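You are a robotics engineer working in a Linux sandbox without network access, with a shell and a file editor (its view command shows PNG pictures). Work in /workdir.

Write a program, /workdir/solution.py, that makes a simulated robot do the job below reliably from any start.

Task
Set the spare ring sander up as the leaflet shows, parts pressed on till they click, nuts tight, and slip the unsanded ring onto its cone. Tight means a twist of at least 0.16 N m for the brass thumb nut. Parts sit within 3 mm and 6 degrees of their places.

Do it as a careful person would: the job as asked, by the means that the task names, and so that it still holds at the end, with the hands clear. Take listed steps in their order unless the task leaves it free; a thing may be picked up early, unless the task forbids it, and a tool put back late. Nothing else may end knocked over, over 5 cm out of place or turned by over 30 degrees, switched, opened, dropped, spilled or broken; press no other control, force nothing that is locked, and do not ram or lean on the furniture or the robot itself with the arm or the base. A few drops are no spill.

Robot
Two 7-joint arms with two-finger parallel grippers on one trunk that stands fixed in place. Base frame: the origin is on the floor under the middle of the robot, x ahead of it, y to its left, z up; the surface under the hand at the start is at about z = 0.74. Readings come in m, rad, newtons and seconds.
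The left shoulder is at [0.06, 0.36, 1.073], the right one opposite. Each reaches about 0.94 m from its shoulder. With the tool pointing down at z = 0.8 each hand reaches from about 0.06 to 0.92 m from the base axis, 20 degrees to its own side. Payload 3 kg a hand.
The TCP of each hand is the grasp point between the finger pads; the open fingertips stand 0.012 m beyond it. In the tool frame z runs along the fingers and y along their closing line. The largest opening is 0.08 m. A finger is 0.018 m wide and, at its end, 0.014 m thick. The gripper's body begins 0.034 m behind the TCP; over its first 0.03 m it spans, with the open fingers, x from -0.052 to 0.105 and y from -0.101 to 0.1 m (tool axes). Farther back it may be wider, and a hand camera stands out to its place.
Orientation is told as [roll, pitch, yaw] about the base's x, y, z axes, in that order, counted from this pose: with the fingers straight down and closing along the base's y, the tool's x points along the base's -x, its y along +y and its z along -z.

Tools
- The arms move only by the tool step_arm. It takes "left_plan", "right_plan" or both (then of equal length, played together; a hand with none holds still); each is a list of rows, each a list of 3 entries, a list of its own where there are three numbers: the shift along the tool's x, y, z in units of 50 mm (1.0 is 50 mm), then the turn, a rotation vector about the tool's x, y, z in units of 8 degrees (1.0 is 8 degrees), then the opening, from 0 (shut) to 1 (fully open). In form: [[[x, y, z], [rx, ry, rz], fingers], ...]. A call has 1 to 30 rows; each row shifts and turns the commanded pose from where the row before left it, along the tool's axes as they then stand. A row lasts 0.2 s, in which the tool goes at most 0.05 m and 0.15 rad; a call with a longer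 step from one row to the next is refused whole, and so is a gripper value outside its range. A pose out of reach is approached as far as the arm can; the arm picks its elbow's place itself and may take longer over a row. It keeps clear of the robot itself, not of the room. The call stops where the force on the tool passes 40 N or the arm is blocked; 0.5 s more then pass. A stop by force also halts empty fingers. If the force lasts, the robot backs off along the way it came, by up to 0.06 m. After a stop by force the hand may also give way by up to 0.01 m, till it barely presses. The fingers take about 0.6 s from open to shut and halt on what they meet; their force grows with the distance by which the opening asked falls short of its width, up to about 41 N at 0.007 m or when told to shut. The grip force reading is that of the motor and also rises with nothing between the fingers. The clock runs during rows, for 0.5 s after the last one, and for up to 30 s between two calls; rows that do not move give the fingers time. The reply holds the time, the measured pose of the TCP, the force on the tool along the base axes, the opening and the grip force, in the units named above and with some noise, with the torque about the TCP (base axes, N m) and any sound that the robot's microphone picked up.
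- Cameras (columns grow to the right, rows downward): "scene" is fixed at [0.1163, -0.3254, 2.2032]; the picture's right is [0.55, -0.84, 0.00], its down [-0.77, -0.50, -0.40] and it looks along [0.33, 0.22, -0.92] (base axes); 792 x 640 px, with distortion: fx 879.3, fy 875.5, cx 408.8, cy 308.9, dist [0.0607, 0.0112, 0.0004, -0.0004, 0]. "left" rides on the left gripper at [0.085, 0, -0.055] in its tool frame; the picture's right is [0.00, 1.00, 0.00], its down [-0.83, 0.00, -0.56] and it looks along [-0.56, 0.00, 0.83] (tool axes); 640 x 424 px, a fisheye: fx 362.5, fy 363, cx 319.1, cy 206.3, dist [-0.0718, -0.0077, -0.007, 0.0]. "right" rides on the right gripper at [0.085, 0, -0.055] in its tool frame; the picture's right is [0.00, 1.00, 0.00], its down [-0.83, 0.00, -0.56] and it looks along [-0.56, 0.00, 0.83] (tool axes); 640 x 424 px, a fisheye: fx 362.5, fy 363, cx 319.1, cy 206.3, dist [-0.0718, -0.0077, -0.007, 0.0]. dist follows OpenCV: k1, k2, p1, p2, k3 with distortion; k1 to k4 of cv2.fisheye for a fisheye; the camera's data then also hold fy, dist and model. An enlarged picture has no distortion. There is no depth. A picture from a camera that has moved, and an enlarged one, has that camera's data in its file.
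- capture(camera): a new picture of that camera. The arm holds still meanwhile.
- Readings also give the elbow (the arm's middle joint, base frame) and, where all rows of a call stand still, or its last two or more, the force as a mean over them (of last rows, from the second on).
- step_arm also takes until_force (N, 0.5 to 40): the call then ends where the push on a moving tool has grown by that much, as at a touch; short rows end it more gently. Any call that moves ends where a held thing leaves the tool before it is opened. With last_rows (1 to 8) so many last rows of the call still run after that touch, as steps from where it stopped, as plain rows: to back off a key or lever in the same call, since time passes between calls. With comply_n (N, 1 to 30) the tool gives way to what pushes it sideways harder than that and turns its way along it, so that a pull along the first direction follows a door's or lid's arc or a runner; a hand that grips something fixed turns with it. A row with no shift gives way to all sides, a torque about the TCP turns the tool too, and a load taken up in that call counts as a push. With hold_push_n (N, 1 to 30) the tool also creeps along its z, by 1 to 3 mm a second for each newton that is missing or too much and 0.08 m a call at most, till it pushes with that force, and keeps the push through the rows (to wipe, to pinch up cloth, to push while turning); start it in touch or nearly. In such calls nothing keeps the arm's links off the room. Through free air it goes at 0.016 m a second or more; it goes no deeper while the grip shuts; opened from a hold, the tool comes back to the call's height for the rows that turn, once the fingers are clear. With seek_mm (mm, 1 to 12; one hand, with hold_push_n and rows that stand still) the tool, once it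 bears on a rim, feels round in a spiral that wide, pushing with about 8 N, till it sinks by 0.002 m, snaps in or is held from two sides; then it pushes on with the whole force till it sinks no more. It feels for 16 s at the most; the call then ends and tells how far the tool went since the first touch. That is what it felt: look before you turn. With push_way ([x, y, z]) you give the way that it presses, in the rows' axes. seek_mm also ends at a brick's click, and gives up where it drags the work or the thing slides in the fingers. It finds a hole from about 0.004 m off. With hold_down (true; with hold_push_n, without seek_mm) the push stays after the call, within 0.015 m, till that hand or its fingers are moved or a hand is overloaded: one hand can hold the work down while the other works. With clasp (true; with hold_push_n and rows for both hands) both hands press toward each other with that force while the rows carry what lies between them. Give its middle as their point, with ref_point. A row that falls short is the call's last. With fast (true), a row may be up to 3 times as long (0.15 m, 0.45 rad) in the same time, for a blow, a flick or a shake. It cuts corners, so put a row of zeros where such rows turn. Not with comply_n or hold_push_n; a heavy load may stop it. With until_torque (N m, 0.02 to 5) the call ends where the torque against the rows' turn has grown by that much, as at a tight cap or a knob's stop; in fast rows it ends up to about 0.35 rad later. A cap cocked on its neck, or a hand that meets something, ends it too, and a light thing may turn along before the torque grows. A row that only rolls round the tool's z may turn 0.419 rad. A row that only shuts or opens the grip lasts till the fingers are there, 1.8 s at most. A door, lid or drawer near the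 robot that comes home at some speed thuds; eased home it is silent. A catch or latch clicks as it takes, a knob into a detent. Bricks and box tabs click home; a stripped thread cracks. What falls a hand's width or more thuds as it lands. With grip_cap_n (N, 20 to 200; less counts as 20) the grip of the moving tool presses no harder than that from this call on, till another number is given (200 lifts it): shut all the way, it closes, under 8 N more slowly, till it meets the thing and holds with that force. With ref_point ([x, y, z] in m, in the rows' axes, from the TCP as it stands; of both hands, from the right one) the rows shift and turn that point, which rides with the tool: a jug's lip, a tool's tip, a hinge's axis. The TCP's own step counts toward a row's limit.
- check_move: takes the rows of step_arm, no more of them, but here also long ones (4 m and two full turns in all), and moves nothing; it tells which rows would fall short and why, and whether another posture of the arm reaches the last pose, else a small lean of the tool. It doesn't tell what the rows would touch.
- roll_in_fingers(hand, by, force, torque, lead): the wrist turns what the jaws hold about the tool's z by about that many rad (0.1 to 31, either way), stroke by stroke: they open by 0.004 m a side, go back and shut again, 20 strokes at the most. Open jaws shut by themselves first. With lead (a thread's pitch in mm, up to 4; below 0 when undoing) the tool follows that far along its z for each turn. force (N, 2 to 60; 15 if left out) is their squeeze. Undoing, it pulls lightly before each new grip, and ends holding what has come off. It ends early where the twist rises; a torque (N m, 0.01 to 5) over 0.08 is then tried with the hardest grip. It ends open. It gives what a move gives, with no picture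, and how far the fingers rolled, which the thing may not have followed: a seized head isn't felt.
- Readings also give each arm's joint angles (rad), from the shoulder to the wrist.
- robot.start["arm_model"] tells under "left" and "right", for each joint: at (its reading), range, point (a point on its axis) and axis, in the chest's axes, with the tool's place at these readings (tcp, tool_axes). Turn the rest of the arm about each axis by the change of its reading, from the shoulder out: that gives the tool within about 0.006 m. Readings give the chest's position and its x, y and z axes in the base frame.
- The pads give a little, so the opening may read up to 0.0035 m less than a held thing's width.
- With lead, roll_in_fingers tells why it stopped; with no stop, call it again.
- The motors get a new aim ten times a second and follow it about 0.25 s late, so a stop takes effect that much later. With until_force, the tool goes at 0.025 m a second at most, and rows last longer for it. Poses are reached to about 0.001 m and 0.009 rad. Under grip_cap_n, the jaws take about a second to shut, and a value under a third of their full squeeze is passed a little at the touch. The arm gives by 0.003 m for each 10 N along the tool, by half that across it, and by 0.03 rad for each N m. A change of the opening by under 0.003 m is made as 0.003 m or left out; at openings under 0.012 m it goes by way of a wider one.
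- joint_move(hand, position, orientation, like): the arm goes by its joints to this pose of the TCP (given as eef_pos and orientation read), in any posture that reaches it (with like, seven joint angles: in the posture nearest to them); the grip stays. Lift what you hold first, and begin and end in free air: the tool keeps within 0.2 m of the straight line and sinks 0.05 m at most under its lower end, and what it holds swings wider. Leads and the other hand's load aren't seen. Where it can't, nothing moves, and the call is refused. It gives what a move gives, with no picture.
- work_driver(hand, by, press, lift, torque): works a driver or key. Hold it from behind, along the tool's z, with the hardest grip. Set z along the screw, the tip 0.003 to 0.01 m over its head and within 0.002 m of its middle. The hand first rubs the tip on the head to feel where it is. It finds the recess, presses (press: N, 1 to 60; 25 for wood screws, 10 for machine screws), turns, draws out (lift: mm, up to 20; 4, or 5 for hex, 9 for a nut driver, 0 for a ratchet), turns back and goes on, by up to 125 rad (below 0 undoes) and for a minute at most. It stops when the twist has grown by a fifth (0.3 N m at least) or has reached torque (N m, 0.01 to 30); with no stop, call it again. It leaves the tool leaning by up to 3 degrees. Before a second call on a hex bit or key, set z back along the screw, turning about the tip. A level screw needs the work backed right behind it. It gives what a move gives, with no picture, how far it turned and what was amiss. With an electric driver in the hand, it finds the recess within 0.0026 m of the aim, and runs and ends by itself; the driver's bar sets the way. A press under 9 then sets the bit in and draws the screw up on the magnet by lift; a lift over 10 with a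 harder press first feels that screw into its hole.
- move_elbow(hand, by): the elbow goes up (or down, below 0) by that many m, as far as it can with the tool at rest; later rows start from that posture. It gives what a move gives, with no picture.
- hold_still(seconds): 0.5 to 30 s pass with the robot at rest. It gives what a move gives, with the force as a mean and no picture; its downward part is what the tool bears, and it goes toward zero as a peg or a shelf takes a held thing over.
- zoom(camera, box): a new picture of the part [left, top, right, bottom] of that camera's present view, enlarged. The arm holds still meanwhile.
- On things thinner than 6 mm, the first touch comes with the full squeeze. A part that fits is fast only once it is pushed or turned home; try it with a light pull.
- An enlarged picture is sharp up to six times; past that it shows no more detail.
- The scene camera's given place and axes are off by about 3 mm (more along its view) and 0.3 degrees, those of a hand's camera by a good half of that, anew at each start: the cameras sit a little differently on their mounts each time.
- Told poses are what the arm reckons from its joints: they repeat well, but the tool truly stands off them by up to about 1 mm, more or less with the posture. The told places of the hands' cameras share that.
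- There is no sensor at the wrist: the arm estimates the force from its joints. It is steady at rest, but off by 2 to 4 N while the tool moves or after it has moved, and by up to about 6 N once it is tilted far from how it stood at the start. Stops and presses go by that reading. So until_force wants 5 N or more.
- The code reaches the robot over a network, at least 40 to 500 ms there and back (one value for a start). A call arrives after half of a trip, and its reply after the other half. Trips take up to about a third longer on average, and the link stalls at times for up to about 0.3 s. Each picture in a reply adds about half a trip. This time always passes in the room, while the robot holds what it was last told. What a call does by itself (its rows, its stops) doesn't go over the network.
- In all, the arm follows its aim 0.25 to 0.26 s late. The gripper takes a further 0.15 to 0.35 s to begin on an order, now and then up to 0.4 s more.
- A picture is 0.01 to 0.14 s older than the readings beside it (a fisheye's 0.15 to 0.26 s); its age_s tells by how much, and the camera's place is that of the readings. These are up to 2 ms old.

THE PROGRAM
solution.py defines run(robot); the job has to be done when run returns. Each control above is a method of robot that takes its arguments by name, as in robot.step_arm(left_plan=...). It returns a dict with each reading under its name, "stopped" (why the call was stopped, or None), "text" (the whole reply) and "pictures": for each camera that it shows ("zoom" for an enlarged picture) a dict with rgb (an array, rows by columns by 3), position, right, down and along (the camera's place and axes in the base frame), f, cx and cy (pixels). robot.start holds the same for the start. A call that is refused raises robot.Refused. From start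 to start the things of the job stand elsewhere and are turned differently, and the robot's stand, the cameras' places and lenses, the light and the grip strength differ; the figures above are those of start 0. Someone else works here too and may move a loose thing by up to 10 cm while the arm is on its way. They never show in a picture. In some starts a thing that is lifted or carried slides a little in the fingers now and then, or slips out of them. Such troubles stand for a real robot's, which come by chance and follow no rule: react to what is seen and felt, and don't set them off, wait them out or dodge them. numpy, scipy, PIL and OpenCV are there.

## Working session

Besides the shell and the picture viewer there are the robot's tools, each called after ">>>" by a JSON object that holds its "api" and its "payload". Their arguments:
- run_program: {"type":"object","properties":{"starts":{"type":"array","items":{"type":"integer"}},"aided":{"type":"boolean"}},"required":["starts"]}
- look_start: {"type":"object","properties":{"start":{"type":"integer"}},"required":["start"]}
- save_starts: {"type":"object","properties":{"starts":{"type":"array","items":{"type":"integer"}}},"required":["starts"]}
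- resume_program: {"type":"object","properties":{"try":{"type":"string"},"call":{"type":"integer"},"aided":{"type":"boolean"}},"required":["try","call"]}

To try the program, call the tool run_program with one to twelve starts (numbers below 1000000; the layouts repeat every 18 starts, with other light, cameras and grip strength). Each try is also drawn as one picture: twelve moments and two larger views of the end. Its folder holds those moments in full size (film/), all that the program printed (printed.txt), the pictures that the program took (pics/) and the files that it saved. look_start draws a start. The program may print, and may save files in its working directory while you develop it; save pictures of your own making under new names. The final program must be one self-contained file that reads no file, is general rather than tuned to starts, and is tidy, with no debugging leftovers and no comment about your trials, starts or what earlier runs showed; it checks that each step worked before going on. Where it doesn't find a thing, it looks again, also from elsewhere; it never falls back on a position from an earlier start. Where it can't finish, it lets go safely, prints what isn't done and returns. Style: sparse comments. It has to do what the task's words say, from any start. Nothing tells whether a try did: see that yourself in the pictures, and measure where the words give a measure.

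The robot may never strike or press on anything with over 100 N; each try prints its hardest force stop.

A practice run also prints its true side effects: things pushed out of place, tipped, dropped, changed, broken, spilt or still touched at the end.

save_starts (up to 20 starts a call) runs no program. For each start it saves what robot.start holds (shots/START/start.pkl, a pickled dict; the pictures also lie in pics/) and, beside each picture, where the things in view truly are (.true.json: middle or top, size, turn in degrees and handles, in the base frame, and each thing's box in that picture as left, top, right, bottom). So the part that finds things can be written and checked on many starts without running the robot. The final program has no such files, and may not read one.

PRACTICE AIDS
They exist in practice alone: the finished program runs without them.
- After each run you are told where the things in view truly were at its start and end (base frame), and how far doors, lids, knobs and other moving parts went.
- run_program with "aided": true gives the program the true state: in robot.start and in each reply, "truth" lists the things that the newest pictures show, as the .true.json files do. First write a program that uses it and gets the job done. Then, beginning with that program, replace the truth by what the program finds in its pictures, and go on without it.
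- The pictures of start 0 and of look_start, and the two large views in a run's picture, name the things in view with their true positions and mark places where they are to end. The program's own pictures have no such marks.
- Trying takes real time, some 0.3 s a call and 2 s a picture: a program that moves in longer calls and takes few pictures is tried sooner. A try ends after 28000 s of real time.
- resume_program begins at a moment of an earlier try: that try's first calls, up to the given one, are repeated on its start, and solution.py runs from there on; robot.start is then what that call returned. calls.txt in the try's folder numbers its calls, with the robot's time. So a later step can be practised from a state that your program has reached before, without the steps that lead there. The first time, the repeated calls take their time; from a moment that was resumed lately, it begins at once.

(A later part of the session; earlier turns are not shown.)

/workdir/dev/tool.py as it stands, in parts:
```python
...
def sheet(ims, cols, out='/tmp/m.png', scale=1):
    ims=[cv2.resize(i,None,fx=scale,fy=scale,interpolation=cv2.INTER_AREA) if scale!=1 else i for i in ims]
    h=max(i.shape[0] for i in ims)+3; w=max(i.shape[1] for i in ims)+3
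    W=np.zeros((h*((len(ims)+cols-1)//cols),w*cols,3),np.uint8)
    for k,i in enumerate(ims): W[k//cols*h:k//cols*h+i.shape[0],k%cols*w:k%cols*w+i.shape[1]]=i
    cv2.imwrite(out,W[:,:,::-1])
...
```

>>> {"api": "run_program", "payload": {"starts": [125,126,127,128,129,130,131,132,133,134,135,136]}}

```text
start 125: the program ran to its end; ended at 1102 s after 385 calls; force stops 0; side effects: none; picture: runs/040_start125/film.png
truly, at the start (base frame, m): blue dust pan middle [0.696, -0.405, 0.758], turned -92.0 degrees; unsanded ring middle [0.562, -0.43, 0.759], turned 90.0 degrees; steel flange middle [0.562, 0.07, 0.765], turned -90.0 degrees; emery drum middle [0.562, 0.255, 0.774], turned -90.0 degrees; hard felt wheel middle [0.562, 0.13, 0.772], turned -90.0 degrees; steel flange middle [0.562, 0.195, 0.765], turned -90.0 degrees; capacitor cover middle [0.717, 0.289, 0.761], turned -156.0 degrees; steel taper middle [0.562, -0.127, 0.76], turned -118.0 degrees; sandpaper cone middle [0.562, -0.28, 0.761], turned 90.0 degrees; brass clamp ring middle [0.562, -0.375, 0.762], turned -180.0 degrees; black locking collar middle [0.562, 0.005, 0.761], turned 0.0 degrees; black capacitor middle [0.432, 0.169, 0.753], turned -113.0 degrees; brass thumb nut middle [0.487, 0.107, 0.748], turned 178.0 degrees; brass thumb nut middle [0.804, 0.103, 0.748], turned 124.0 degrees
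truly, at the end (base frame, m): blue dust pan middle [0.738, -0.245, 0.758], turned -90.0 degrees; unsanded ring middle [0.737, -0.226, 0.828], turned 77.0 degrees; steel flange middle [0.737, 0.11, 0.828], turned 0.0 degrees; emery drum middle [0.737, 0.081, 0.828], turned 0.0 degrees; hard felt wheel middle [0.737, 0.098, 0.828], turned 0.0 degrees; steel flange middle [0.737, 0.066, 0.828], turned 180.0 degrees; capacitor cover middle [0.737, -0.049, 0.923], turned -90.0 degrees; steel taper middle [0.737, -0.216, 0.828], turned 178.0 degrees; sandpaper cone middle [0.737, -0.239, 0.828], turned 180.0 degrees; brass clamp ring middle [0.737, -0.206, 0.828], turned 172.0 degrees; black locking collar middle [0.737, 0.124, 0.828], turned -180.0 degrees; black capacitor middle [0.737, -0.05, 0.919], turned 90.0 degrees; brass thumb nut middle [0.737, -0.087, 0.952], turned -16.0 degrees; brass thumb nut middle [0.737, -0.013, 0.952], turned 127.0 degrees; large plain band middle [0.552, 0.524, 0.745], turned -50.0 degrees; medium plain band middle [0.554, 0.593, 0.745], turned -46.0 degrees
The sander is set up and the ring is on its cone.

start 126: the program ran to its end; ended at 1289 s after 427 calls; force stops 0; side effects: none; picture: runs/040_start126/film.png
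truly, at the start (base frame, m): blue dust pan middle [0.694, -0.441, 0.758], turned -9.0 degrees; unsanded ring middle [0.562, -0.33, 0.759], turned 90.0 degrees; steel flange middle [0.562, 0.17, 0.765], turned -90.0 degrees; emery drum middle [0.562, 0.355, 0.774], turned -90.0 degrees; hard felt wheel middle [0.562, 0.23, 0.772], turned -90.0 degrees; steel flange middle [0.562, 0.295, 0.765], turned -90.0 degrees; capacitor cover middle [0.793, 0.224, 0.761], turned 61.0 degrees; steel taper middle [0.562, -0.027, 0.76], turned -118.0 degrees; sandpaper cone middle [0.562, -0.18, 0.761], turned 90.0 degrees; brass clamp ring middle [0.562, -0.275, 0.762], turned -180.0 degrees; black locking collar middle [0.562, 0.105, 0.761], turned 0.0 degrees; black capacitor middle [0.82, 0.389, 0.753], turned -22.0 degrees; brass thumb nut middle [0.723, 0.422, 0.748], turned 116.0 degrees; brass thumb nut middle [0.367, 0.169, 0.748], turned 14.0 degrees
truly, at the end (base frame, m): blue dust pan middle [0.737, -0.145, 0.758], turned 90.0 degrees; unsanded ring middle [0.737, -0.125, 0.828], turned 171.0 degrees; steel flange middle [0.737, 0.21, 0.828], turned -180.0 degrees; emery drum middle [0.737, 0.181, 0.828], turned -180.0 degrees; hard felt wheel middle [0.737, 0.198, 0.828], turned -180.0 degrees; steel flange middle [0.737, 0.166, 0.828], turned -180.0 degrees; capacitor cover middle [0.736, 0.05, 0.923], turned 90.0 degrees; steel taper middle [0.737, -0.116, 0.828], turned 2.0 degrees; sandpaper cone middle [0.737, -0.139, 0.828], turned 180.0 degrees; brass clamp ring middle [0.737, -0.106, 0.828], turned 180.0 degrees; black locking collar middle [0.737, 0.224, 0.828], turned 0.0 degrees; black capacitor middle [0.737, 0.05, 0.918], turned 90.0 degrees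; brass thumb nut middle [0.737, 0.087, 0.952], turned 171.0 degrees; brass thumb nut middle [0.737, 0.013, 0.952], turned -100.0 degrees; large plain band middle [0.552, 0.624, 0.745], turned -50.0 degrees
The sander is set up and the ring is on its cone.

start 127: the program ran to its end; ended at 1338 s after 466 calls; force stops 0; side effects: none; picture: runs/040_start127/film.png
truly, at the start (base frame, m): blue dust pan middle [0.734, -0.635, 0.758], turned 124.0 degrees; unsanded ring middle [0.562, -0.63, 0.759], turned 90.0 degrees; steel flange middle [0.562, -0.13, 0.765], turned -90.0 degrees; emery drum middle [0.562, 0.055, 0.774], turned -90.0 degrees; hard felt wheel middle [0.562, -0.07, 0.772], turned -90.0 degrees; steel flange middle [0.562, -0.005, 0.765], turned -90.0 degrees; capacitor cover middle [0.83, -0.084, 0.761], turned 24.0 degrees; steel taper middle [0.562, -0.327, 0.76], turned -118.0 degrees; sandpaper cone middle [0.562, -0.48, 0.761], turned 90.0 degrees; brass clamp ring middle [0.562, -0.575, 0.762], turned -180.0 degrees; black locking collar middle [0.562, -0.195, 0.761], turned 0.0 degrees; black capacitor middle [0.867, 0.204, 0.753], turned 113.0 degrees; brass thumb nut middle [0.847, 0.033, 0.748], turned 73.0 degrees; brass thumb nut middle [0.414, -0.279, 0.748], turned 17.0 degrees
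truly, at the end (base frame, m): blue dust pan middle [0.738, -0.445, 0.758], turned 90.0 degrees; unsanded ring middle [0.737, -0.425, 0.828], turned 45.0 degrees; steel flange middle [0.737, -0.09, 0.828], turned -180.0 degrees; emery drum middle [0.737, -0.119, 0.827], turned -180.0 degrees; hard felt wheel middle [0.737, -0.102, 0.828], turned -180.0 degrees; steel flange middle [0.737, -0.134, 0.827], turned -180.0 degrees; capacitor cover middle [0.737, -0.25, 0.923], turned -90.0 degrees; steel taper middle [0.737, -0.416, 0.828], turned 0.0 degrees; sandpaper cone middle [0.737, -0.439, 0.828], turned 179.0 degrees; brass clamp ring middle [0.737, -0.406, 0.828], turned 10.0 degrees; black locking collar middle [0.737, -0.076, 0.828], turned -180.0 degrees; brass thumb nut middle [0.737, -0.213, 0.952], turned 66.0 degrees; brass thumb nut middle [0.737, -0.287, 0.952], turned -60.0 degrees; largest beaded band middle [0.554, 0.466, 0.747], turned -111.0 degrees
thumb nut: it slipped out of the fingers
The sander is set up and the ring is on its cone.

start 128: the program ran to its end; ended at 1620 s after 530 calls; force stops 0; side effects: none; picture: runs/040_start128/film.png
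truly, at the start (base frame, m): blue dust pan middle [0.769, -0.367, 0.758], turned 77.0 degrees; unsanded ring middle [0.612, -0.28, 0.759], turned 90.0 degrees; steel flange middle [0.612, 0.22, 0.765], turned -90.0 degrees; emery drum middle [0.612, 0.405, 0.774], turned -90.0 degrees; hard felt wheel middle [0.612, 0.28, 0.772], turned -90.0 degrees; steel flange middle [0.612, 0.345, 0.765], turned -90.0 degrees; capacitor cover middle [0.458, 0.301, 0.761], turned 73.0 degrees; steel taper middle [0.612, 0.023, 0.76], turned -118.0 degrees; sandpaper cone middle [0.612, -0.13, 0.761], turned 90.0 degrees; brass clamp ring middle [0.612, -0.225, 0.762], turned -180.0 degrees; black locking collar middle [0.612, 0.155, 0.761], turned 0.0 degrees; black capacitor middle [0.879, 0.148, 0.753], turned -4.0 degrees; brass thumb nut middle [0.722, 0.212, 0.748], turned -177.0 degrees; brass thumb nut middle [0.648, 0.493, 0.748], turned 1.0 degrees
truly, at the end (base frame, m): blue dust pan middle [0.787, -0.096, 0.758], turned 90.0 degrees; unsanded ring middle [0.787, -0.076, 0.828], turned -115.0 degrees; steel flange middle [0.787, 0.26, 0.828], turned 0.0 degrees; emery drum middle [0.787, 0.231, 0.828], turned 0.0 degrees; hard felt wheel middle [0.787, 0.248, 0.828], turned 0.0 degrees; steel flange middle [0.787, 0.216, 0.828], turned 0.0 degrees; capacitor cover middle [0.787, 0.101, 0.923], turned 90.0 degrees; steel taper middle [0.787, -0.066, 0.828], turned 0.0 degrees; sandpaper cone middle [0.787, -0.089, 0.828], turned 10.0 degrees; brass clamp ring middle [0.787, -0.056, 0.828], turned 60.0 degrees; black locking collar middle [0.787, 0.274, 0.828], turned -180.0 degrees; brass thumb nut middle [0.787, 0.063, 0.952], turned -142.0 degrees; brass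 thumb nut middle [0.787, 0.137, 0.952], turned 102.0 degrees
capacitor: the fingers did not close on it
The sander is set up and the ring is on its cone.

start 129: the program ran to its end; ended at 1353 s after 456 calls; force stops 0; side effects: none; picture: runs/040_start129/film.png
truly, at the start (base frame, m): blue dust pan middle [0.746, -0.48, 0.758], turned -98.0 degrees; unsanded ring middle [0.612, -0.43, 0.759], turned 90.0 degrees; steel flange middle [0.612, 0.07, 0.765], turned -90.0 degrees; emery drum middle [0.612, 0.255, 0.774], turned -90.0 degrees; hard felt wheel middle [0.612, 0.13, 0.772], turned -90.0 degrees; steel flange middle [0.612, 0.195, 0.765], turned -90.0 degrees; capacitor cover middle [0.638, 0.371, 0.761], turned 38.0 degrees; steel taper middle [0.612, -0.127, 0.76], turned -118.0 degrees; sandpaper cone middle [0.612, -0.28, 0.761], turned 90.0 degrees; brass clamp ring middle [0.612, -0.375, 0.762], turned -180.0 degrees; black locking collar middle [0.612, 0.005, 0.761], turned 0.0 degrees; black capacitor middle [0.695, 0.138, 0.753], turned -176.0 degrees; brass thumb nut middle [0.917, 0.166, 0.748], turned 8.0 degrees; brass thumb nut middle [0.485, 0.186, 0.748], turned 68.0 degrees
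truly, at the end (base frame, m): blue dust pan middle [0.787, -0.245, 0.758], turned -90.0 degrees; unsanded ring middle [0.787, -0.226, 0.828], turned -155.0 degrees; steel flange middle [0.787, 0.11, 0.828], turned 180.0 degrees; emery drum middle [0.787, 0.081, 0.828], turned 0.0 degrees; hard felt wheel middle [0.787, 0.098, 0.828], turned 0.0 degrees; steel flange middle [0.787, 0.066, 0.828], turned 0.0 degrees; capacitor cover middle [0.788, -0.05, 0.923], turned 90.0 degrees; steel taper middle [0.787, -0.216, 0.828], turned 8.0 degrees; sandpaper cone middle [0.787, -0.239, 0.828], turned 175.0 degrees; brass clamp ring middle [0.787, -0.206, 0.828], turned 173.0 degrees; black locking collar middle [0.787, 0.124, 0.828], turned 0.0 degrees; black capacitor middle [0.787, -0.05, 0.918], turned 91.0 degrees; brass thumb nut middle [0.787, -0.013, 0.952], turned 50.0 degrees; brass thumb nut middle [0.787, -0.087, 0.952], turned -61.0 degrees
capacitor: the fingers did not close on it
The sander is set up and the ring is on its cone.

start 130: the program ran to its end; ended at 1155 s after 405 calls; force stops 0; side effects: none; picture: runs/040_start130/film.png
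truly, at the start (base frame, m): blue dust pan middle [0.757, -0.391, 0.758], turned -5.0 degrees; unsanded ring middle [0.612, -0.43, 0.759], turned 90.0 degrees; steel flange middle [0.612, 0.07, 0.765], turned -90.0 degrees; emery drum middle [0.612, 0.255, 0.774], turned -90.0 degrees; hard felt wheel middle [0.612, 0.13, 0.772], turned -90.0 degrees; steel flange middle [0.612, 0.195, 0.765], turned -90.0 degrees; capacitor cover middle [0.811, 0.309, 0.761], turned -33.0 degrees; steel taper middle [0.612, -0.127, 0.76], turned -118.0 degrees; sandpaper cone middle [0.612, -0.28, 0.761], turned 90.0 degrees; brass clamp ring middle [0.612, -0.375, 0.762], turned -180.0 degrees; black locking collar middle [0.612, 0.005, 0.761], turned 0.0 degrees; black capacitor middle [0.6, 0.387, 0.753], turned 138.0 degrees; brass thumb nut middle [0.907, 0.151, 0.748], turned 106.0 degrees; brass thumb nut middle [0.767, 0.174, 0.748], turned 157.0 degrees
truly, at the end (base frame, m): blue dust pan middle [0.788, -0.245, 0.758], turned 90.0 degrees; unsanded ring middle [0.787, -0.226, 0.828], turned 49.0 degrees; steel flange middle [0.787, 0.11, 0.828], turned -180.0 degrees; emery drum middle [0.787, 0.081, 0.828], turned 0.0 degrees; hard felt wheel middle [0.787, 0.098, 0.828], turned 0.0 degrees; steel flange middle [0.787, 0.066, 0.828], turned -180.0 degrees; capacitor cover middle [0.787, -0.049, 0.923], turned -90.0 degrees; steel taper middle [0.787, -0.216, 0.828], turned 123.0 degrees; sandpaper cone middle [0.787, -0.239, 0.828], turned 178.0 degrees; brass clamp ring middle [0.787, -0.206, 0.828], turned 127.0 degrees; black locking collar middle [0.787, 0.124, 0.828], turned -180.0 degrees; black capacitor middle [0.787, -0.05, 0.919], turned 91.0 degrees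; brass thumb nut middle [0.787, -0.087, 0.952], turned 84.0 degrees; brass thumb nut middle [0.787, -0.013, 0.952], turned -104.0 degrees
The sander is set up and the ring is on its cone.

start 131: the program ran to its end; ended at 1111 s after 406 calls; force stops 0; side effects: none; picture: runs/040_start131/film.png
truly, at the start (base frame, m): blue dust pan middle [0.625, -0.517, 0.758], turned -54.0 degrees; unsanded ring middle [0.562, -0.38, 0.759], turned 90.0 degrees; steel flange middle [0.562, 0.12, 0.765], turned -90.0 degrees; emery drum middle [0.562, 0.305, 0.774], turned -90.0 degrees; hard felt wheel middle [0.562, 0.18, 0.772], turned -90.0 degrees; steel flange middle [0.562, 0.245, 0.765], turned -90.0 degrees; capacitor cover middle [0.79, 0.275, 0.761], turned 60.0 degrees; steel taper middle [0.562, -0.077, 0.76], turned -118.0 degrees; sandpaper cone middle [0.562, -0.23, 0.761], turned 90.0 degrees; brass clamp ring middle [0.562, -0.325, 0.762], turned -180.0 degrees; black locking collar middle [0.562, 0.055, 0.761], turned 0.0 degrees; black capacitor middle [0.773, 0.436, 0.753], turned -154.0 degrees; brass thumb nut middle [0.634, 0.275, 0.748], turned 13.0 degrees; brass thumb nut middle [0.693, 0.329, 0.748], turned 163.0 degrees
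truly, at the end (base frame, m): blue dust pan middle [0.738, -0.195, 0.758], turned 90.0 degrees; unsanded ring middle [0.737, -0.176, 0.828], turned 64.0 degrees; steel flange middle [0.737, 0.16, 0.828], turned 0.0 degrees; emery drum middle [0.737, 0.131, 0.828], turned 0.0 degrees; hard felt wheel middle [0.737, 0.148, 0.828], turned 0.0 degrees; steel flange middle [0.737, 0.116, 0.827], turned 180.0 degrees; capacitor cover middle [0.737, 0.0, 0.923], turned 90.0 degrees; steel taper middle [0.737, -0.166, 0.828], turned 174.0 degrees; sandpaper cone middle [0.737, -0.189, 0.828], turned 177.0 degrees; brass clamp ring middle [0.737, -0.156, 0.828], turned 179.0 degrees; black locking collar middle [0.737, 0.174, 0.828], turned 0.0 degrees; black capacitor middle [0.737, 0.0, 0.918], turned 90.0 degrees; brass thumb nut middle [0.737, -0.037, 0.952], turned -155.0 degrees; brass thumb nut middle [0.737, 0.037, 0.952], turned 161.0 degrees; large plain band middle [0.552, 0.574, 0.745], turned -50.0 degrees; medium plain band middle [0.554, 0.643, 0.745], turned -46.0 degrees
The sander is set up and the ring is on its cone.

start 132: the program ran to its end; ended at 1149 s after 402 calls; force stops 0; side effects: none; picture: runs/040_start132/film.png
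truly, at the start (base frame, m): blue dust pan middle [0.764, -0.341, 0.758], turned -103.0 degrees; unsanded ring middle [0.612, -0.33, 0.759], turned 90.0 degrees; steel flange middle [0.612, 0.17, 0.765], turned -90.0 degrees; emery drum middle [0.612, 0.355, 0.774], turned -90.0 degrees; hard felt wheel middle [0.612, 0.23, 0.772], turned -90.0 degrees; steel flange middle [0.612, 0.295, 0.765], turned -90.0 degrees; capacitor cover middle [0.787, 0.268, 0.761], turned -16.0 degrees; steel taper middle [0.612, -0.027, 0.76], turned -118.0 degrees; sandpaper cone middle [0.612, -0.18, 0.761], turned 90.0 degrees; brass clamp ring middle [0.612, -0.275, 0.762], turned -180.0 degrees; black locking collar middle [0.612, 0.105, 0.761], turned 0.0 degrees; black capacitor middle [0.682, 0.209, 0.753], turned -3.0 degrees; brass thumb nut middle [0.498, 0.316, 0.748], turned -90.0 degrees; brass thumb nut middle [0.628, 0.446, 0.748], turned 107.0 degrees
truly, at the end (base frame, m): blue dust pan middle [0.787, -0.147, 0.758], turned -90.0 degrees; unsanded ring middle [0.787, -0.126, 0.828], turned 159.0 degrees; steel flange middle [0.787, 0.21, 0.828], turned 180.0 degrees; emery drum middle [0.787, 0.181, 0.828], turned 0.0 degrees; hard felt wheel middle [0.787, 0.198, 0.828], turned 180.0 degrees; steel flange middle [0.787, 0.166, 0.827], turned 0.0 degrees; capacitor cover middle [0.787, 0.05, 0.923], turned -90.0 degrees; steel taper middle [0.787, -0.116, 0.828], turned 177.0 degrees; sandpaper cone middle [0.787, -0.139, 0.828], turned 179.0 degrees; brass clamp ring middle [0.787, -0.106, 0.828], turned 61.0 degrees; black locking collar middle [0.787, 0.224, 0.828], turned 0.0 degrees; brass thumb nut middle [0.787, 0.013, 0.952], turned 149.0 degrees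; brass thumb nut middle [0.787, 0.087, 0.952], turned 76.0 degrees
thumb nut: it is not where it was
The sander is set up and the ring is on its cone.

start 133: the program ran to its end; ended at 1231 s after 409 calls; force stops 0; side effects: none; picture: runs/040_start133/film.png
truly, at the start (base frame, m): blue dust pan middle [0.651, -0.474, 0.758], turned -164.0 degrees; unsanded ring middle [0.562, -0.33, 0.759], turned 90.0 degrees; steel flange middle [0.562, 0.17, 0.765], turned -90.0 degrees; emery drum middle [0.562, 0.355, 0.774], turned -90.0 degrees; hard felt wheel middle [0.562, 0.23, 0.772], turned -90.0 degrees; steel flange middle [0.562, 0.295, 0.765], turned -90.0 degrees; capacitor cover middle [0.735, 0.466, 0.761], turned -140.0 degrees; steel taper middle [0.562, -0.027, 0.76], turned -118.0 degrees; sandpaper cone middle [0.562, -0.18, 0.761], turned 90.0 degrees; brass clamp ring middle [0.562, -0.275, 0.762], turned -180.0 degrees; black locking collar middle [0.562, 0.105, 0.761], turned 0.0 degrees; black capacitor middle [0.823, 0.304, 0.753], turned -154.0 degrees; brass thumb nut middle [0.738, 0.311, 0.748], turned -46.0 degrees; brass thumb nut middle [0.673, 0.182, 0.748], turned -178.0 degrees; leaflet middle [0.936, -0.305, 0.873], turned -90.0 degrees
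truly, at the end (base frame, m): blue dust pan middle [0.737, -0.145, 0.758], turned -90.0 degrees; unsanded ring middle [0.737, -0.126, 0.828], turned 148.0 degrees; steel flange middle [0.737, 0.21, 0.828], turned 0.0 degrees; emery drum middle [0.737, 0.181, 0.828], turned 0.0 degrees; hard felt wheel middle [0.737, 0.198, 0.828], turned 0.0 degrees; steel flange middle [0.737, 0.166, 0.827], turned -180.0 degrees; capacitor cover middle [0.736, 0.051, 0.923], turned -90.0 degrees; steel taper middle [0.737, -0.116, 0.828], turned 4.0 degrees; sandpaper cone middle [0.737, -0.139, 0.828], turned 169.0 degrees; brass clamp ring middle [0.737, -0.106, 0.828], turned 22.0 degrees; black locking collar middle [0.737, 0.224, 0.828], turned -180.0 degrees; brass thumb nut middle [0.737, 0.087, 0.952], turned -80.0 degrees; brass thumb nut middle [0.737, 0.013, 0.952], turned 124.0 degrees; large plain band middle [0.552, 0.624, 0.745], turned -50.0 degrees
thumb nut: it slipped out of the fingers
The sander is set up and the ring is on its cone.

start 134: the program ran to its end; ended at 1370 s after 483 calls; force stops 0; side effects: none; picture: runs/040_start134/film.png
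truly, at the start (base frame, m): blue dust pan middle [0.744, -0.419, 0.758], turned 24.0 degrees; unsanded ring middle [0.612, -0.33, 0.759], turned 90.0 degrees; steel flange middle [0.612, 0.17, 0.765], turned -90.0 degrees; emery drum middle [0.612, 0.355, 0.774], turned -90.0 degrees; hard felt wheel middle [0.612, 0.23, 0.772], turned -90.0 degrees; steel flange middle [0.612, 0.295, 0.765], turned -90.0 degrees; capacitor cover middle [0.812, 0.277, 0.761], turned 141.0 degrees; steel taper middle [0.612, -0.027, 0.76], turned -118.0 degrees; sandpaper cone middle [0.612, -0.18, 0.761], turned 90.0 degrees; brass clamp ring middle [0.612, -0.275, 0.762], turned -180.0 degrees; black locking collar middle [0.612, 0.105, 0.761], turned 0.0 degrees; black capacitor middle [0.866, 0.172, 0.753], turned 148.0 degrees; brass thumb nut middle [0.827, 0.389, 0.748], turned 10.0 degrees; brass thumb nut middle [0.501, 0.282, 0.748], turned 45.0 degrees
truly, at the end (base frame, m): blue dust pan middle [0.787, -0.145, 0.758], turned 90.0 degrees; unsanded ring middle [0.787, -0.126, 0.828], turned -5.0 degrees; steel flange middle [0.787, 0.21, 0.828], turned 0.0 degrees; emery drum middle [0.787, 0.181, 0.828], turned 0.0 degrees; hard felt wheel middle [0.787, 0.198, 0.828], turned 0.0 degrees; steel flange middle [0.787, 0.166, 0.828], turned 180.0 degrees; capacitor cover middle [0.788, 0.051, 0.923], turned 90.0 degrees; steel taper middle [0.787, -0.116, 0.828], turned 180.0 degrees; sandpaper cone middle [0.787, -0.139, 0.828], turned 6.0 degrees; brass clamp ring middle [0.787, -0.106, 0.828], turned 6.0 degrees; black locking collar middle [0.787, 0.224, 0.828], turned 0.0 degrees; brass thumb nut middle [0.787, 0.087, 0.952], turned -128.0 degrees; brass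 thumb nut middle [0.787, 0.013, 0.952], turned -125.0 degrees
capacitor cover: it slipped out of the fingers
thumb nut: it slipped out of the fingers
The sander is set up and the ring is on its cone.

start 135: the program ran to its end; ended at 1364 s after 425 calls; force stops 0; side effects: none; picture: runs/040_start135/film.png
truly, at the start (base frame, m): blue dust pan middle [0.654, -0.452, 0.758], turned -165.0 degrees; unsanded ring middle [0.562, -0.33, 0.759], turned 90.0 degrees; steel flange middle [0.562, 0.17, 0.765], turned -90.0 degrees; emery drum middle [0.562, 0.355, 0.774], turned -90.0 degrees; hard felt wheel middle [0.562, 0.23, 0.772], turned -90.0 degrees; steel flange middle [0.562, 0.295, 0.765], turned -90.0 degrees; capacitor cover middle [0.797, 0.465, 0.761], turned -71.0 degrees; steel taper middle [0.562, -0.027, 0.76], turned -118.0 degrees; sandpaper cone middle [0.562, -0.18, 0.761], turned 90.0 degrees; brass clamp ring middle [0.562, -0.275, 0.762], turned -180.0 degrees; black locking collar middle [0.562, 0.105, 0.761], turned 0.0 degrees; black capacitor middle [0.632, 0.499, 0.753], turned -162.0 degrees; brass thumb nut middle [0.389, 0.194, 0.748], turned -108.0 degrees; brass thumb nut middle [0.819, 0.128, 0.748], turned -143.0 degrees; leaflet middle [0.9, -0.324, 0.873], turned -91.0 degrees
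truly, at the end (base frame, m): blue dust pan middle [0.736, -0.145, 0.758], turned -90.0 degrees; unsanded ring middle [0.737, -0.126, 0.828], turned -47.0 degrees; steel flange middle [0.737, 0.21, 0.828], turned 0.0 degrees; emery drum middle [0.737, 0.181, 0.828], turned 0.0 degrees; hard felt wheel middle [0.737, 0.198, 0.828], turned 0.0 degrees; steel flange middle [0.737, 0.166, 0.827], turned 180.0 degrees; capacitor cover middle [0.737, 0.051, 0.923], turned -90.0 degrees; steel taper middle [0.737, -0.116, 0.828], turned 179.0 degrees; sandpaper cone middle [0.737, -0.139, 0.828], turned 178.0 degrees; brass clamp ring middle [0.737, -0.106, 0.828], turned 11.0 degrees; black locking collar middle [0.737, 0.224, 0.828], turned -180.0 degrees; brass thumb nut middle [0.737, 0.087, 0.952], turned 162.0 degrees; brass thumb nut middle [0.737, 0.013, 0.952], turned -12.0 degrees
The sander is set up and the ring is on its cone.

start 136: the program ran to its end; ended at 1493 s after 497 calls; force stops 0; side effects: none; picture: runs/040_start136/film.png
truly, at the start (base frame, m): blue dust pan middle [0.599, -0.497, 0.758], turned 173.0 degrees; unsanded ring middle [0.612, -0.38, 0.759], turned 90.0 degrees; steel flange middle [0.612, 0.12, 0.765], turned -90.0 degrees; emery drum middle [0.612, 0.305, 0.774], turned -90.0 degrees; hard felt wheel middle [0.612, 0.18, 0.772], turned -90.0 degrees; steel flange middle [0.612, 0.245, 0.765], turned -90.0 degrees; capacitor cover middle [0.795, 0.392, 0.761], turned -139.0 degrees; steel taper middle [0.612, -0.077, 0.76], turned -118.0 degrees; sandpaper cone middle [0.612, -0.23, 0.761], turned 90.0 degrees; brass clamp ring middle [0.612, -0.325, 0.762], turned -180.0 degrees; black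 locking collar middle [0.612, 0.055, 0.761], turned 0.0 degrees; black capacitor middle [0.873, 0.073, 0.753], turned 166.0 degrees; brass thumb nut middle [0.815, 0.17, 0.748], turned -163.0 degrees; brass thumb nut middle [0.736, -0.095, 0.748], turned 0.0 degrees
truly, at the end (base frame, m): blue dust pan middle [0.787, -0.195, 0.758], turned -90.0 degrees; unsanded ring middle [0.787, -0.176, 0.827], turned 115.0 degrees; steel flange middle [0.787, 0.16, 0.828], turned -180.0 degrees; emery drum middle [0.787, 0.131, 0.828], turned 0.0 degrees; hard felt wheel middle [0.787, 0.148, 0.828], turned -180.0 degrees; steel flange middle [0.787, 0.116, 0.827], turned -180.0 degrees; capacitor cover middle [0.787, 0.001, 0.923], turned 90.0 degrees; steel taper middle [0.787, -0.166, 0.828], turned 0.0 degrees; sandpaper cone middle [0.787, -0.189, 0.828], turned 176.0 degrees; brass clamp ring middle [0.787, -0.156, 0.828], turned 16.0 degrees; black locking collar middle [0.787, 0.174, 0.828], turned -180.0 degrees; brass thumb nut middle [0.787, -0.037, 0.952], turned -60.0 degrees; brass thumb nut middle [0.787, 0.037, 0.952], turned -136.0 degrees
The sander is set up and the ring is on its cone.
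```

```bash
cd /workdir; grep -l "did not close" runs/03[2-9]*/printed.txt; ls runs/040_start129; head -c 600 runs/040_start129/calls.txt; ls runs/040_start129/pics | grep png | sed -n 20,70p | tr '\n' ' '
```

```text
runs/032_start89/printed.txt
runs/036_start7/printed.txt
calls.txt
film
film.png
pics
printed.txt
solution.py
1 3.2 s step_arm
2 5.3 s joint_move
3 7.1 s step_arm
4 8.7 s step_arm
5 9.6 s step_arm
6 9.7 s zoom
7 11.2 s step_arm
8 12.0 s step_arm
9 12.1 s zoom
10 12.3 s zoom
11 12.9 s capture
12 15.8 s step_arm
13 15.9 s capture
14 20.2 s step_arm
15 23.3 s joint_move
16 25.9 s step_arm
17 27.6 s step_arm
18 28.4 s step_arm
19 28.5 s zoom
20 30.2 s step_arm
21 31.0 s step_arm
22 31.1 s zoom
23 31.3 s zoom
24 31.9 s capture
25 42.6 s step_arm
26 42.7 s zoom
27 46.9 s step_arm
28 47.0 s zoom
29 51.9 s step_arm
30 52.0 s zoom
31 54.5 s step_arm
32 54.6 s zoom
33 69.0 s step_arm
34 69.1 s zoom
35 72.4 s st050_zoom.png 056_zoom.png 058_zoom.png 061_zoom.png 063_zoom.png 066_zoom.png 069_zoom.png 078_left.png 080_zoom.png 083_zoom.png 086_zoom.png 088_zoom.png 091_left.png 093_zoom.png 095_zoom.png 098_zoom.png 100_zoom.png 103_left.png 105_zoom.png 107_zoom.png 110_zoom.png 116_zoom.png 125_zoom.png 134_zoom.png 142_zoom.png 151_zoom.png 153_zoom.png 155_zoom.png 163_zoom.png 166_zoom.png 170_zoom.png 178_zoom.png 183_zoom.png 185_zoom.png 187_zoom.png 195_zoom.png 199_zoom.png 202_zoom.png 204_zoom.png 206_zoom.png 209_zoom.png 216_zoom.png 220_zoom.png 223_zoom.png 241_zoom.png 243_zoom.png 245_zoom.png 247_zoom.png 254_zoom.png 258_zoom.png 262_zoom.png 
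```

View /workdir/runs/040_start129/film.png

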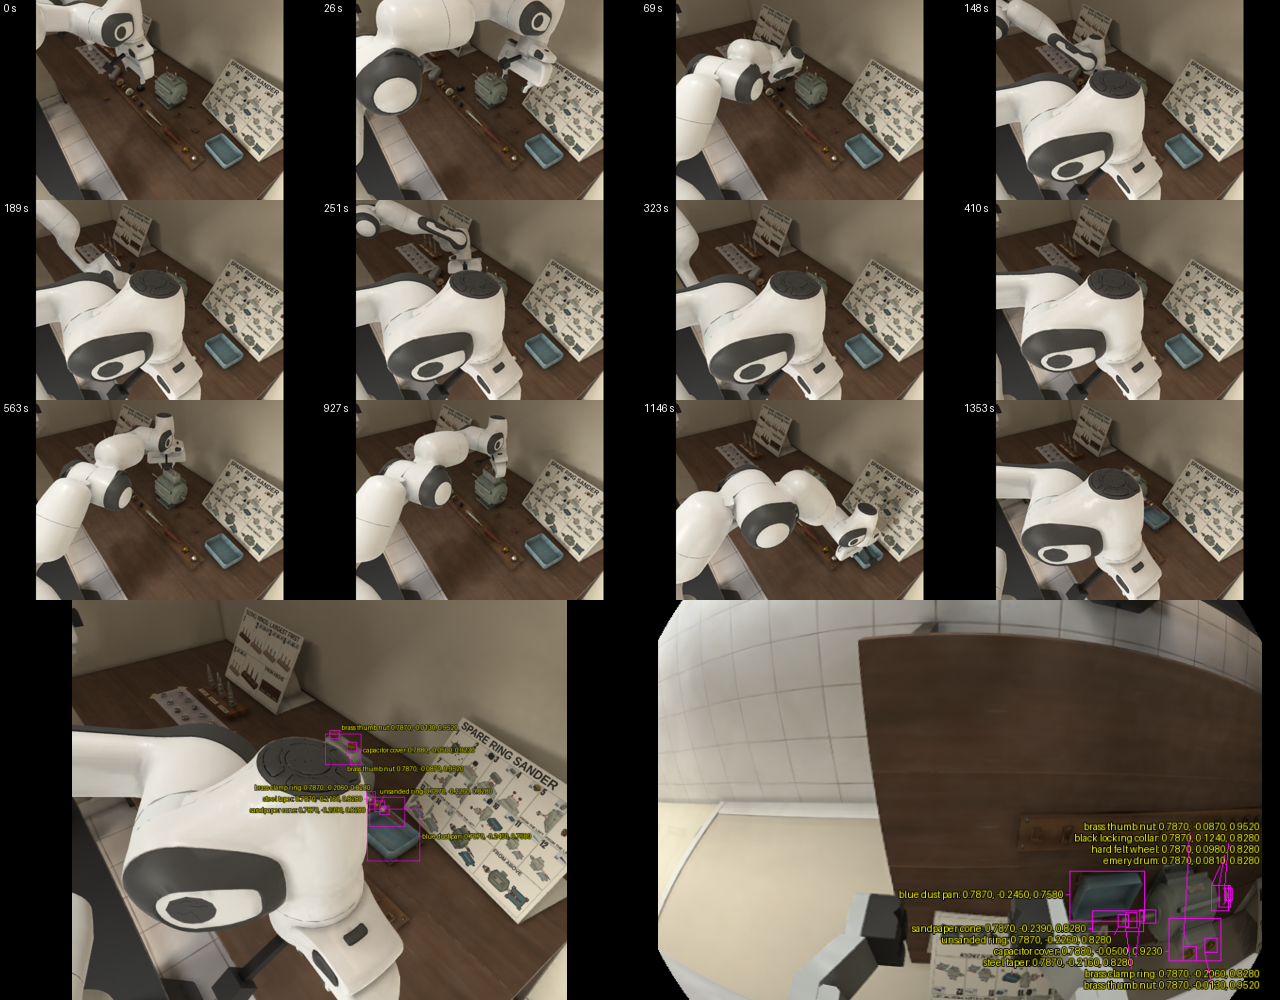

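```bash
cd /workdir/dev; python - <<'E'
import cv2,glob,numpy as np
from tool import sheet
ims=[]
for n in '056 058 061 063 066 069 078 080 083 086 088 091 093 095 098 100 103 105 107 110'.split():
    f=glob.glob(f'/workdir/runs/040_start129/pics/{n}_*.png')[0]; im=cv2.imread(f)[:,:,::-1]; im=cv2.resize(im,(250,250*im.shape[0]//im.shape[1]),interpolation=cv2.INTER_AREA).copy()
    cv2.putText(im,n,(4,18),0,.6,(255,255,0),2); ims.append(im)
sheet(ims,5)
E
```

```text
(no output)
```

View /tmp/m.png

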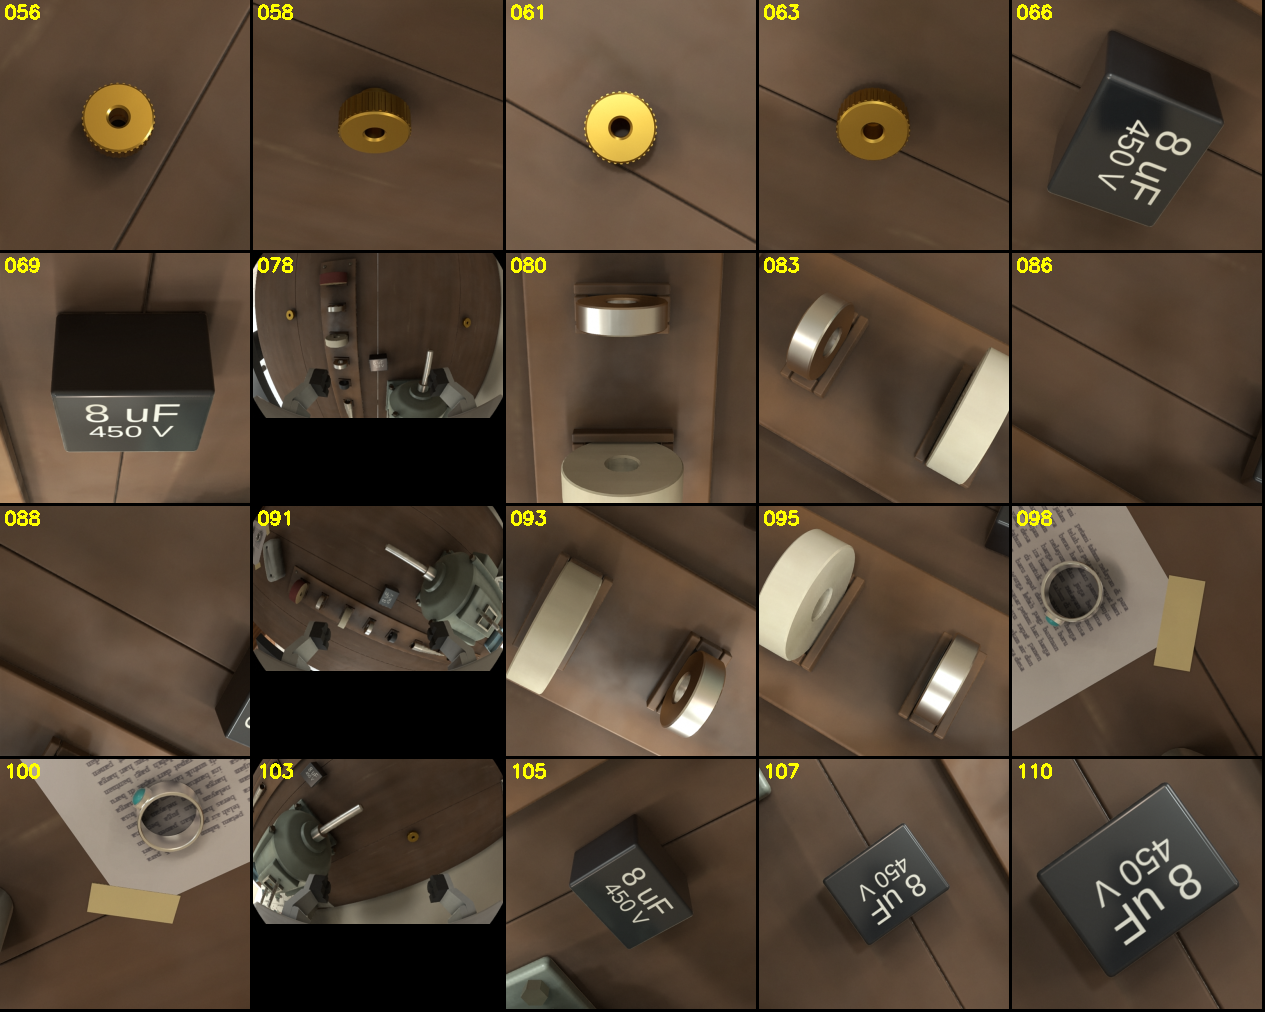

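```bash
cd /workdir && cmp solution.py dev/final_040.py && echo same && wc -l solution.py && python -m py_compile solution.py && echo compiles && grep -nE "open\(|np\.load|pickle|imwrite|imread|truth|DEV|STATE" solution.py | head; ls; ls -d */ | head -30
```

```text
same
1878 solution.py
compiles
__pycache__
dev
pics
runs
shots
solution.py
src
src_013
src_014
src_016
src_019
src_026
src_029
src_032
src_034
src_037
src_038
src_039
src_040
start0
__pycache__/
dev/
pics/
runs/
shots/
src/
src_013/
src_014/
src_016/
src_019/
src_026/
src_029/
src_032/
src_034/
src_037/
src_038/
src_039/
src_040/
start0/
```

```bash
cd /workdir && ls runs | tail -15; for d in $(ls -d runs/*040* 2>/dev/null); do echo "== $d"; ls $d | head -20; done | head -60; for f in $(find runs -path '*040*' -name printed.txt | sort); do echo "== $f"; cat $f | head -30; done
```

```text
039_start122
039_start123
039_start124
040_start125
040_start126
040_start127
040_start128
040_start129
040_start130
040_start131
040_start132
040_start133
040_start134
040_start135
040_start136
== runs/040_start125
calls.txt
film
film.png
pics
printed.txt
solution.py
== runs/040_start126
calls.txt
film
film.png
pics
printed.txt
solution.py
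== runs/040_start127
calls.txt
film
film.png
pics
printed.txt
solution.py
== runs/040_start128
calls.txt
film
film.png
pics
printed.txt
solution.py
== runs/040_start129
calls.txt
film
film.png
pics
printed.txt
solution.py
== runs/040_start130
calls.txt
film
film.png
pics
printed.txt
solution.py
== runs/040_start131
calls.txt
film
film.png
pics
printed.txt
solution.py
== runs/040_start132
calls.txt
film
film.png
pics
printed.txt
solution.py
== runs/040_start133
calls.txt
film
film.png
== runs/040_start125/printed.txt
The sander is set up and the ring is on its cone.
== runs/040_start126/printed.txt
The sander is set up and the ring is on its cone.
== runs/040_start127/printed.txt
thumb nut: it slipped out of the fingers
The sander is set up and the ring is on its cone.
== runs/040_start128/printed.txt
capacitor: the fingers did not close on it
The sander is set up and the ring is on its cone.
== runs/040_start129/printed.txt
capacitor: the fingers did not close on it
The sander is set up and the ring is on its cone.
== runs/040_start130/printed.txt
The sander is set up and the ring is on its cone.
== runs/040_start131/printed.txt
The sander is set up and the ring is on its cone.
== runs/040_start132/printed.txt
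thumb nut: it is not where it was
The sander is set up and the ring is on its cone.
== runs/040_start133/printed.txt
thumb nut: it slipped out of the fingers
The sander is set up and the ring is on its cone.
== runs/040_start134/printed.txt
capacitor cover: it slipped out of the fingers
thumb nut: it slipped out of the fingers
The sander is set up and the ring is on its cone.
== runs/040_start135/printed.txt
The sander is set up and the ring is on its cone.
== runs/040_start136/printed.txt
The sander is set up and the ring is on its cone.
```

```bash
cd /workdir && for d in runs/040_start*; do cmp -s $d/solution.py solution.py && echo "$d same" || echo "$d DIFFERENT"; done
```

```text
runs/040_start125 same
runs/040_start126 same
runs/040_start127 same
runs/040_start128 same
runs/040_start129 same
runs/040_start130 same
runs/040_start131 same
runs/040_start132 same
runs/040_start133 same
runs/040_start134 same
runs/040_start135 same
runs/040_start136 same
```

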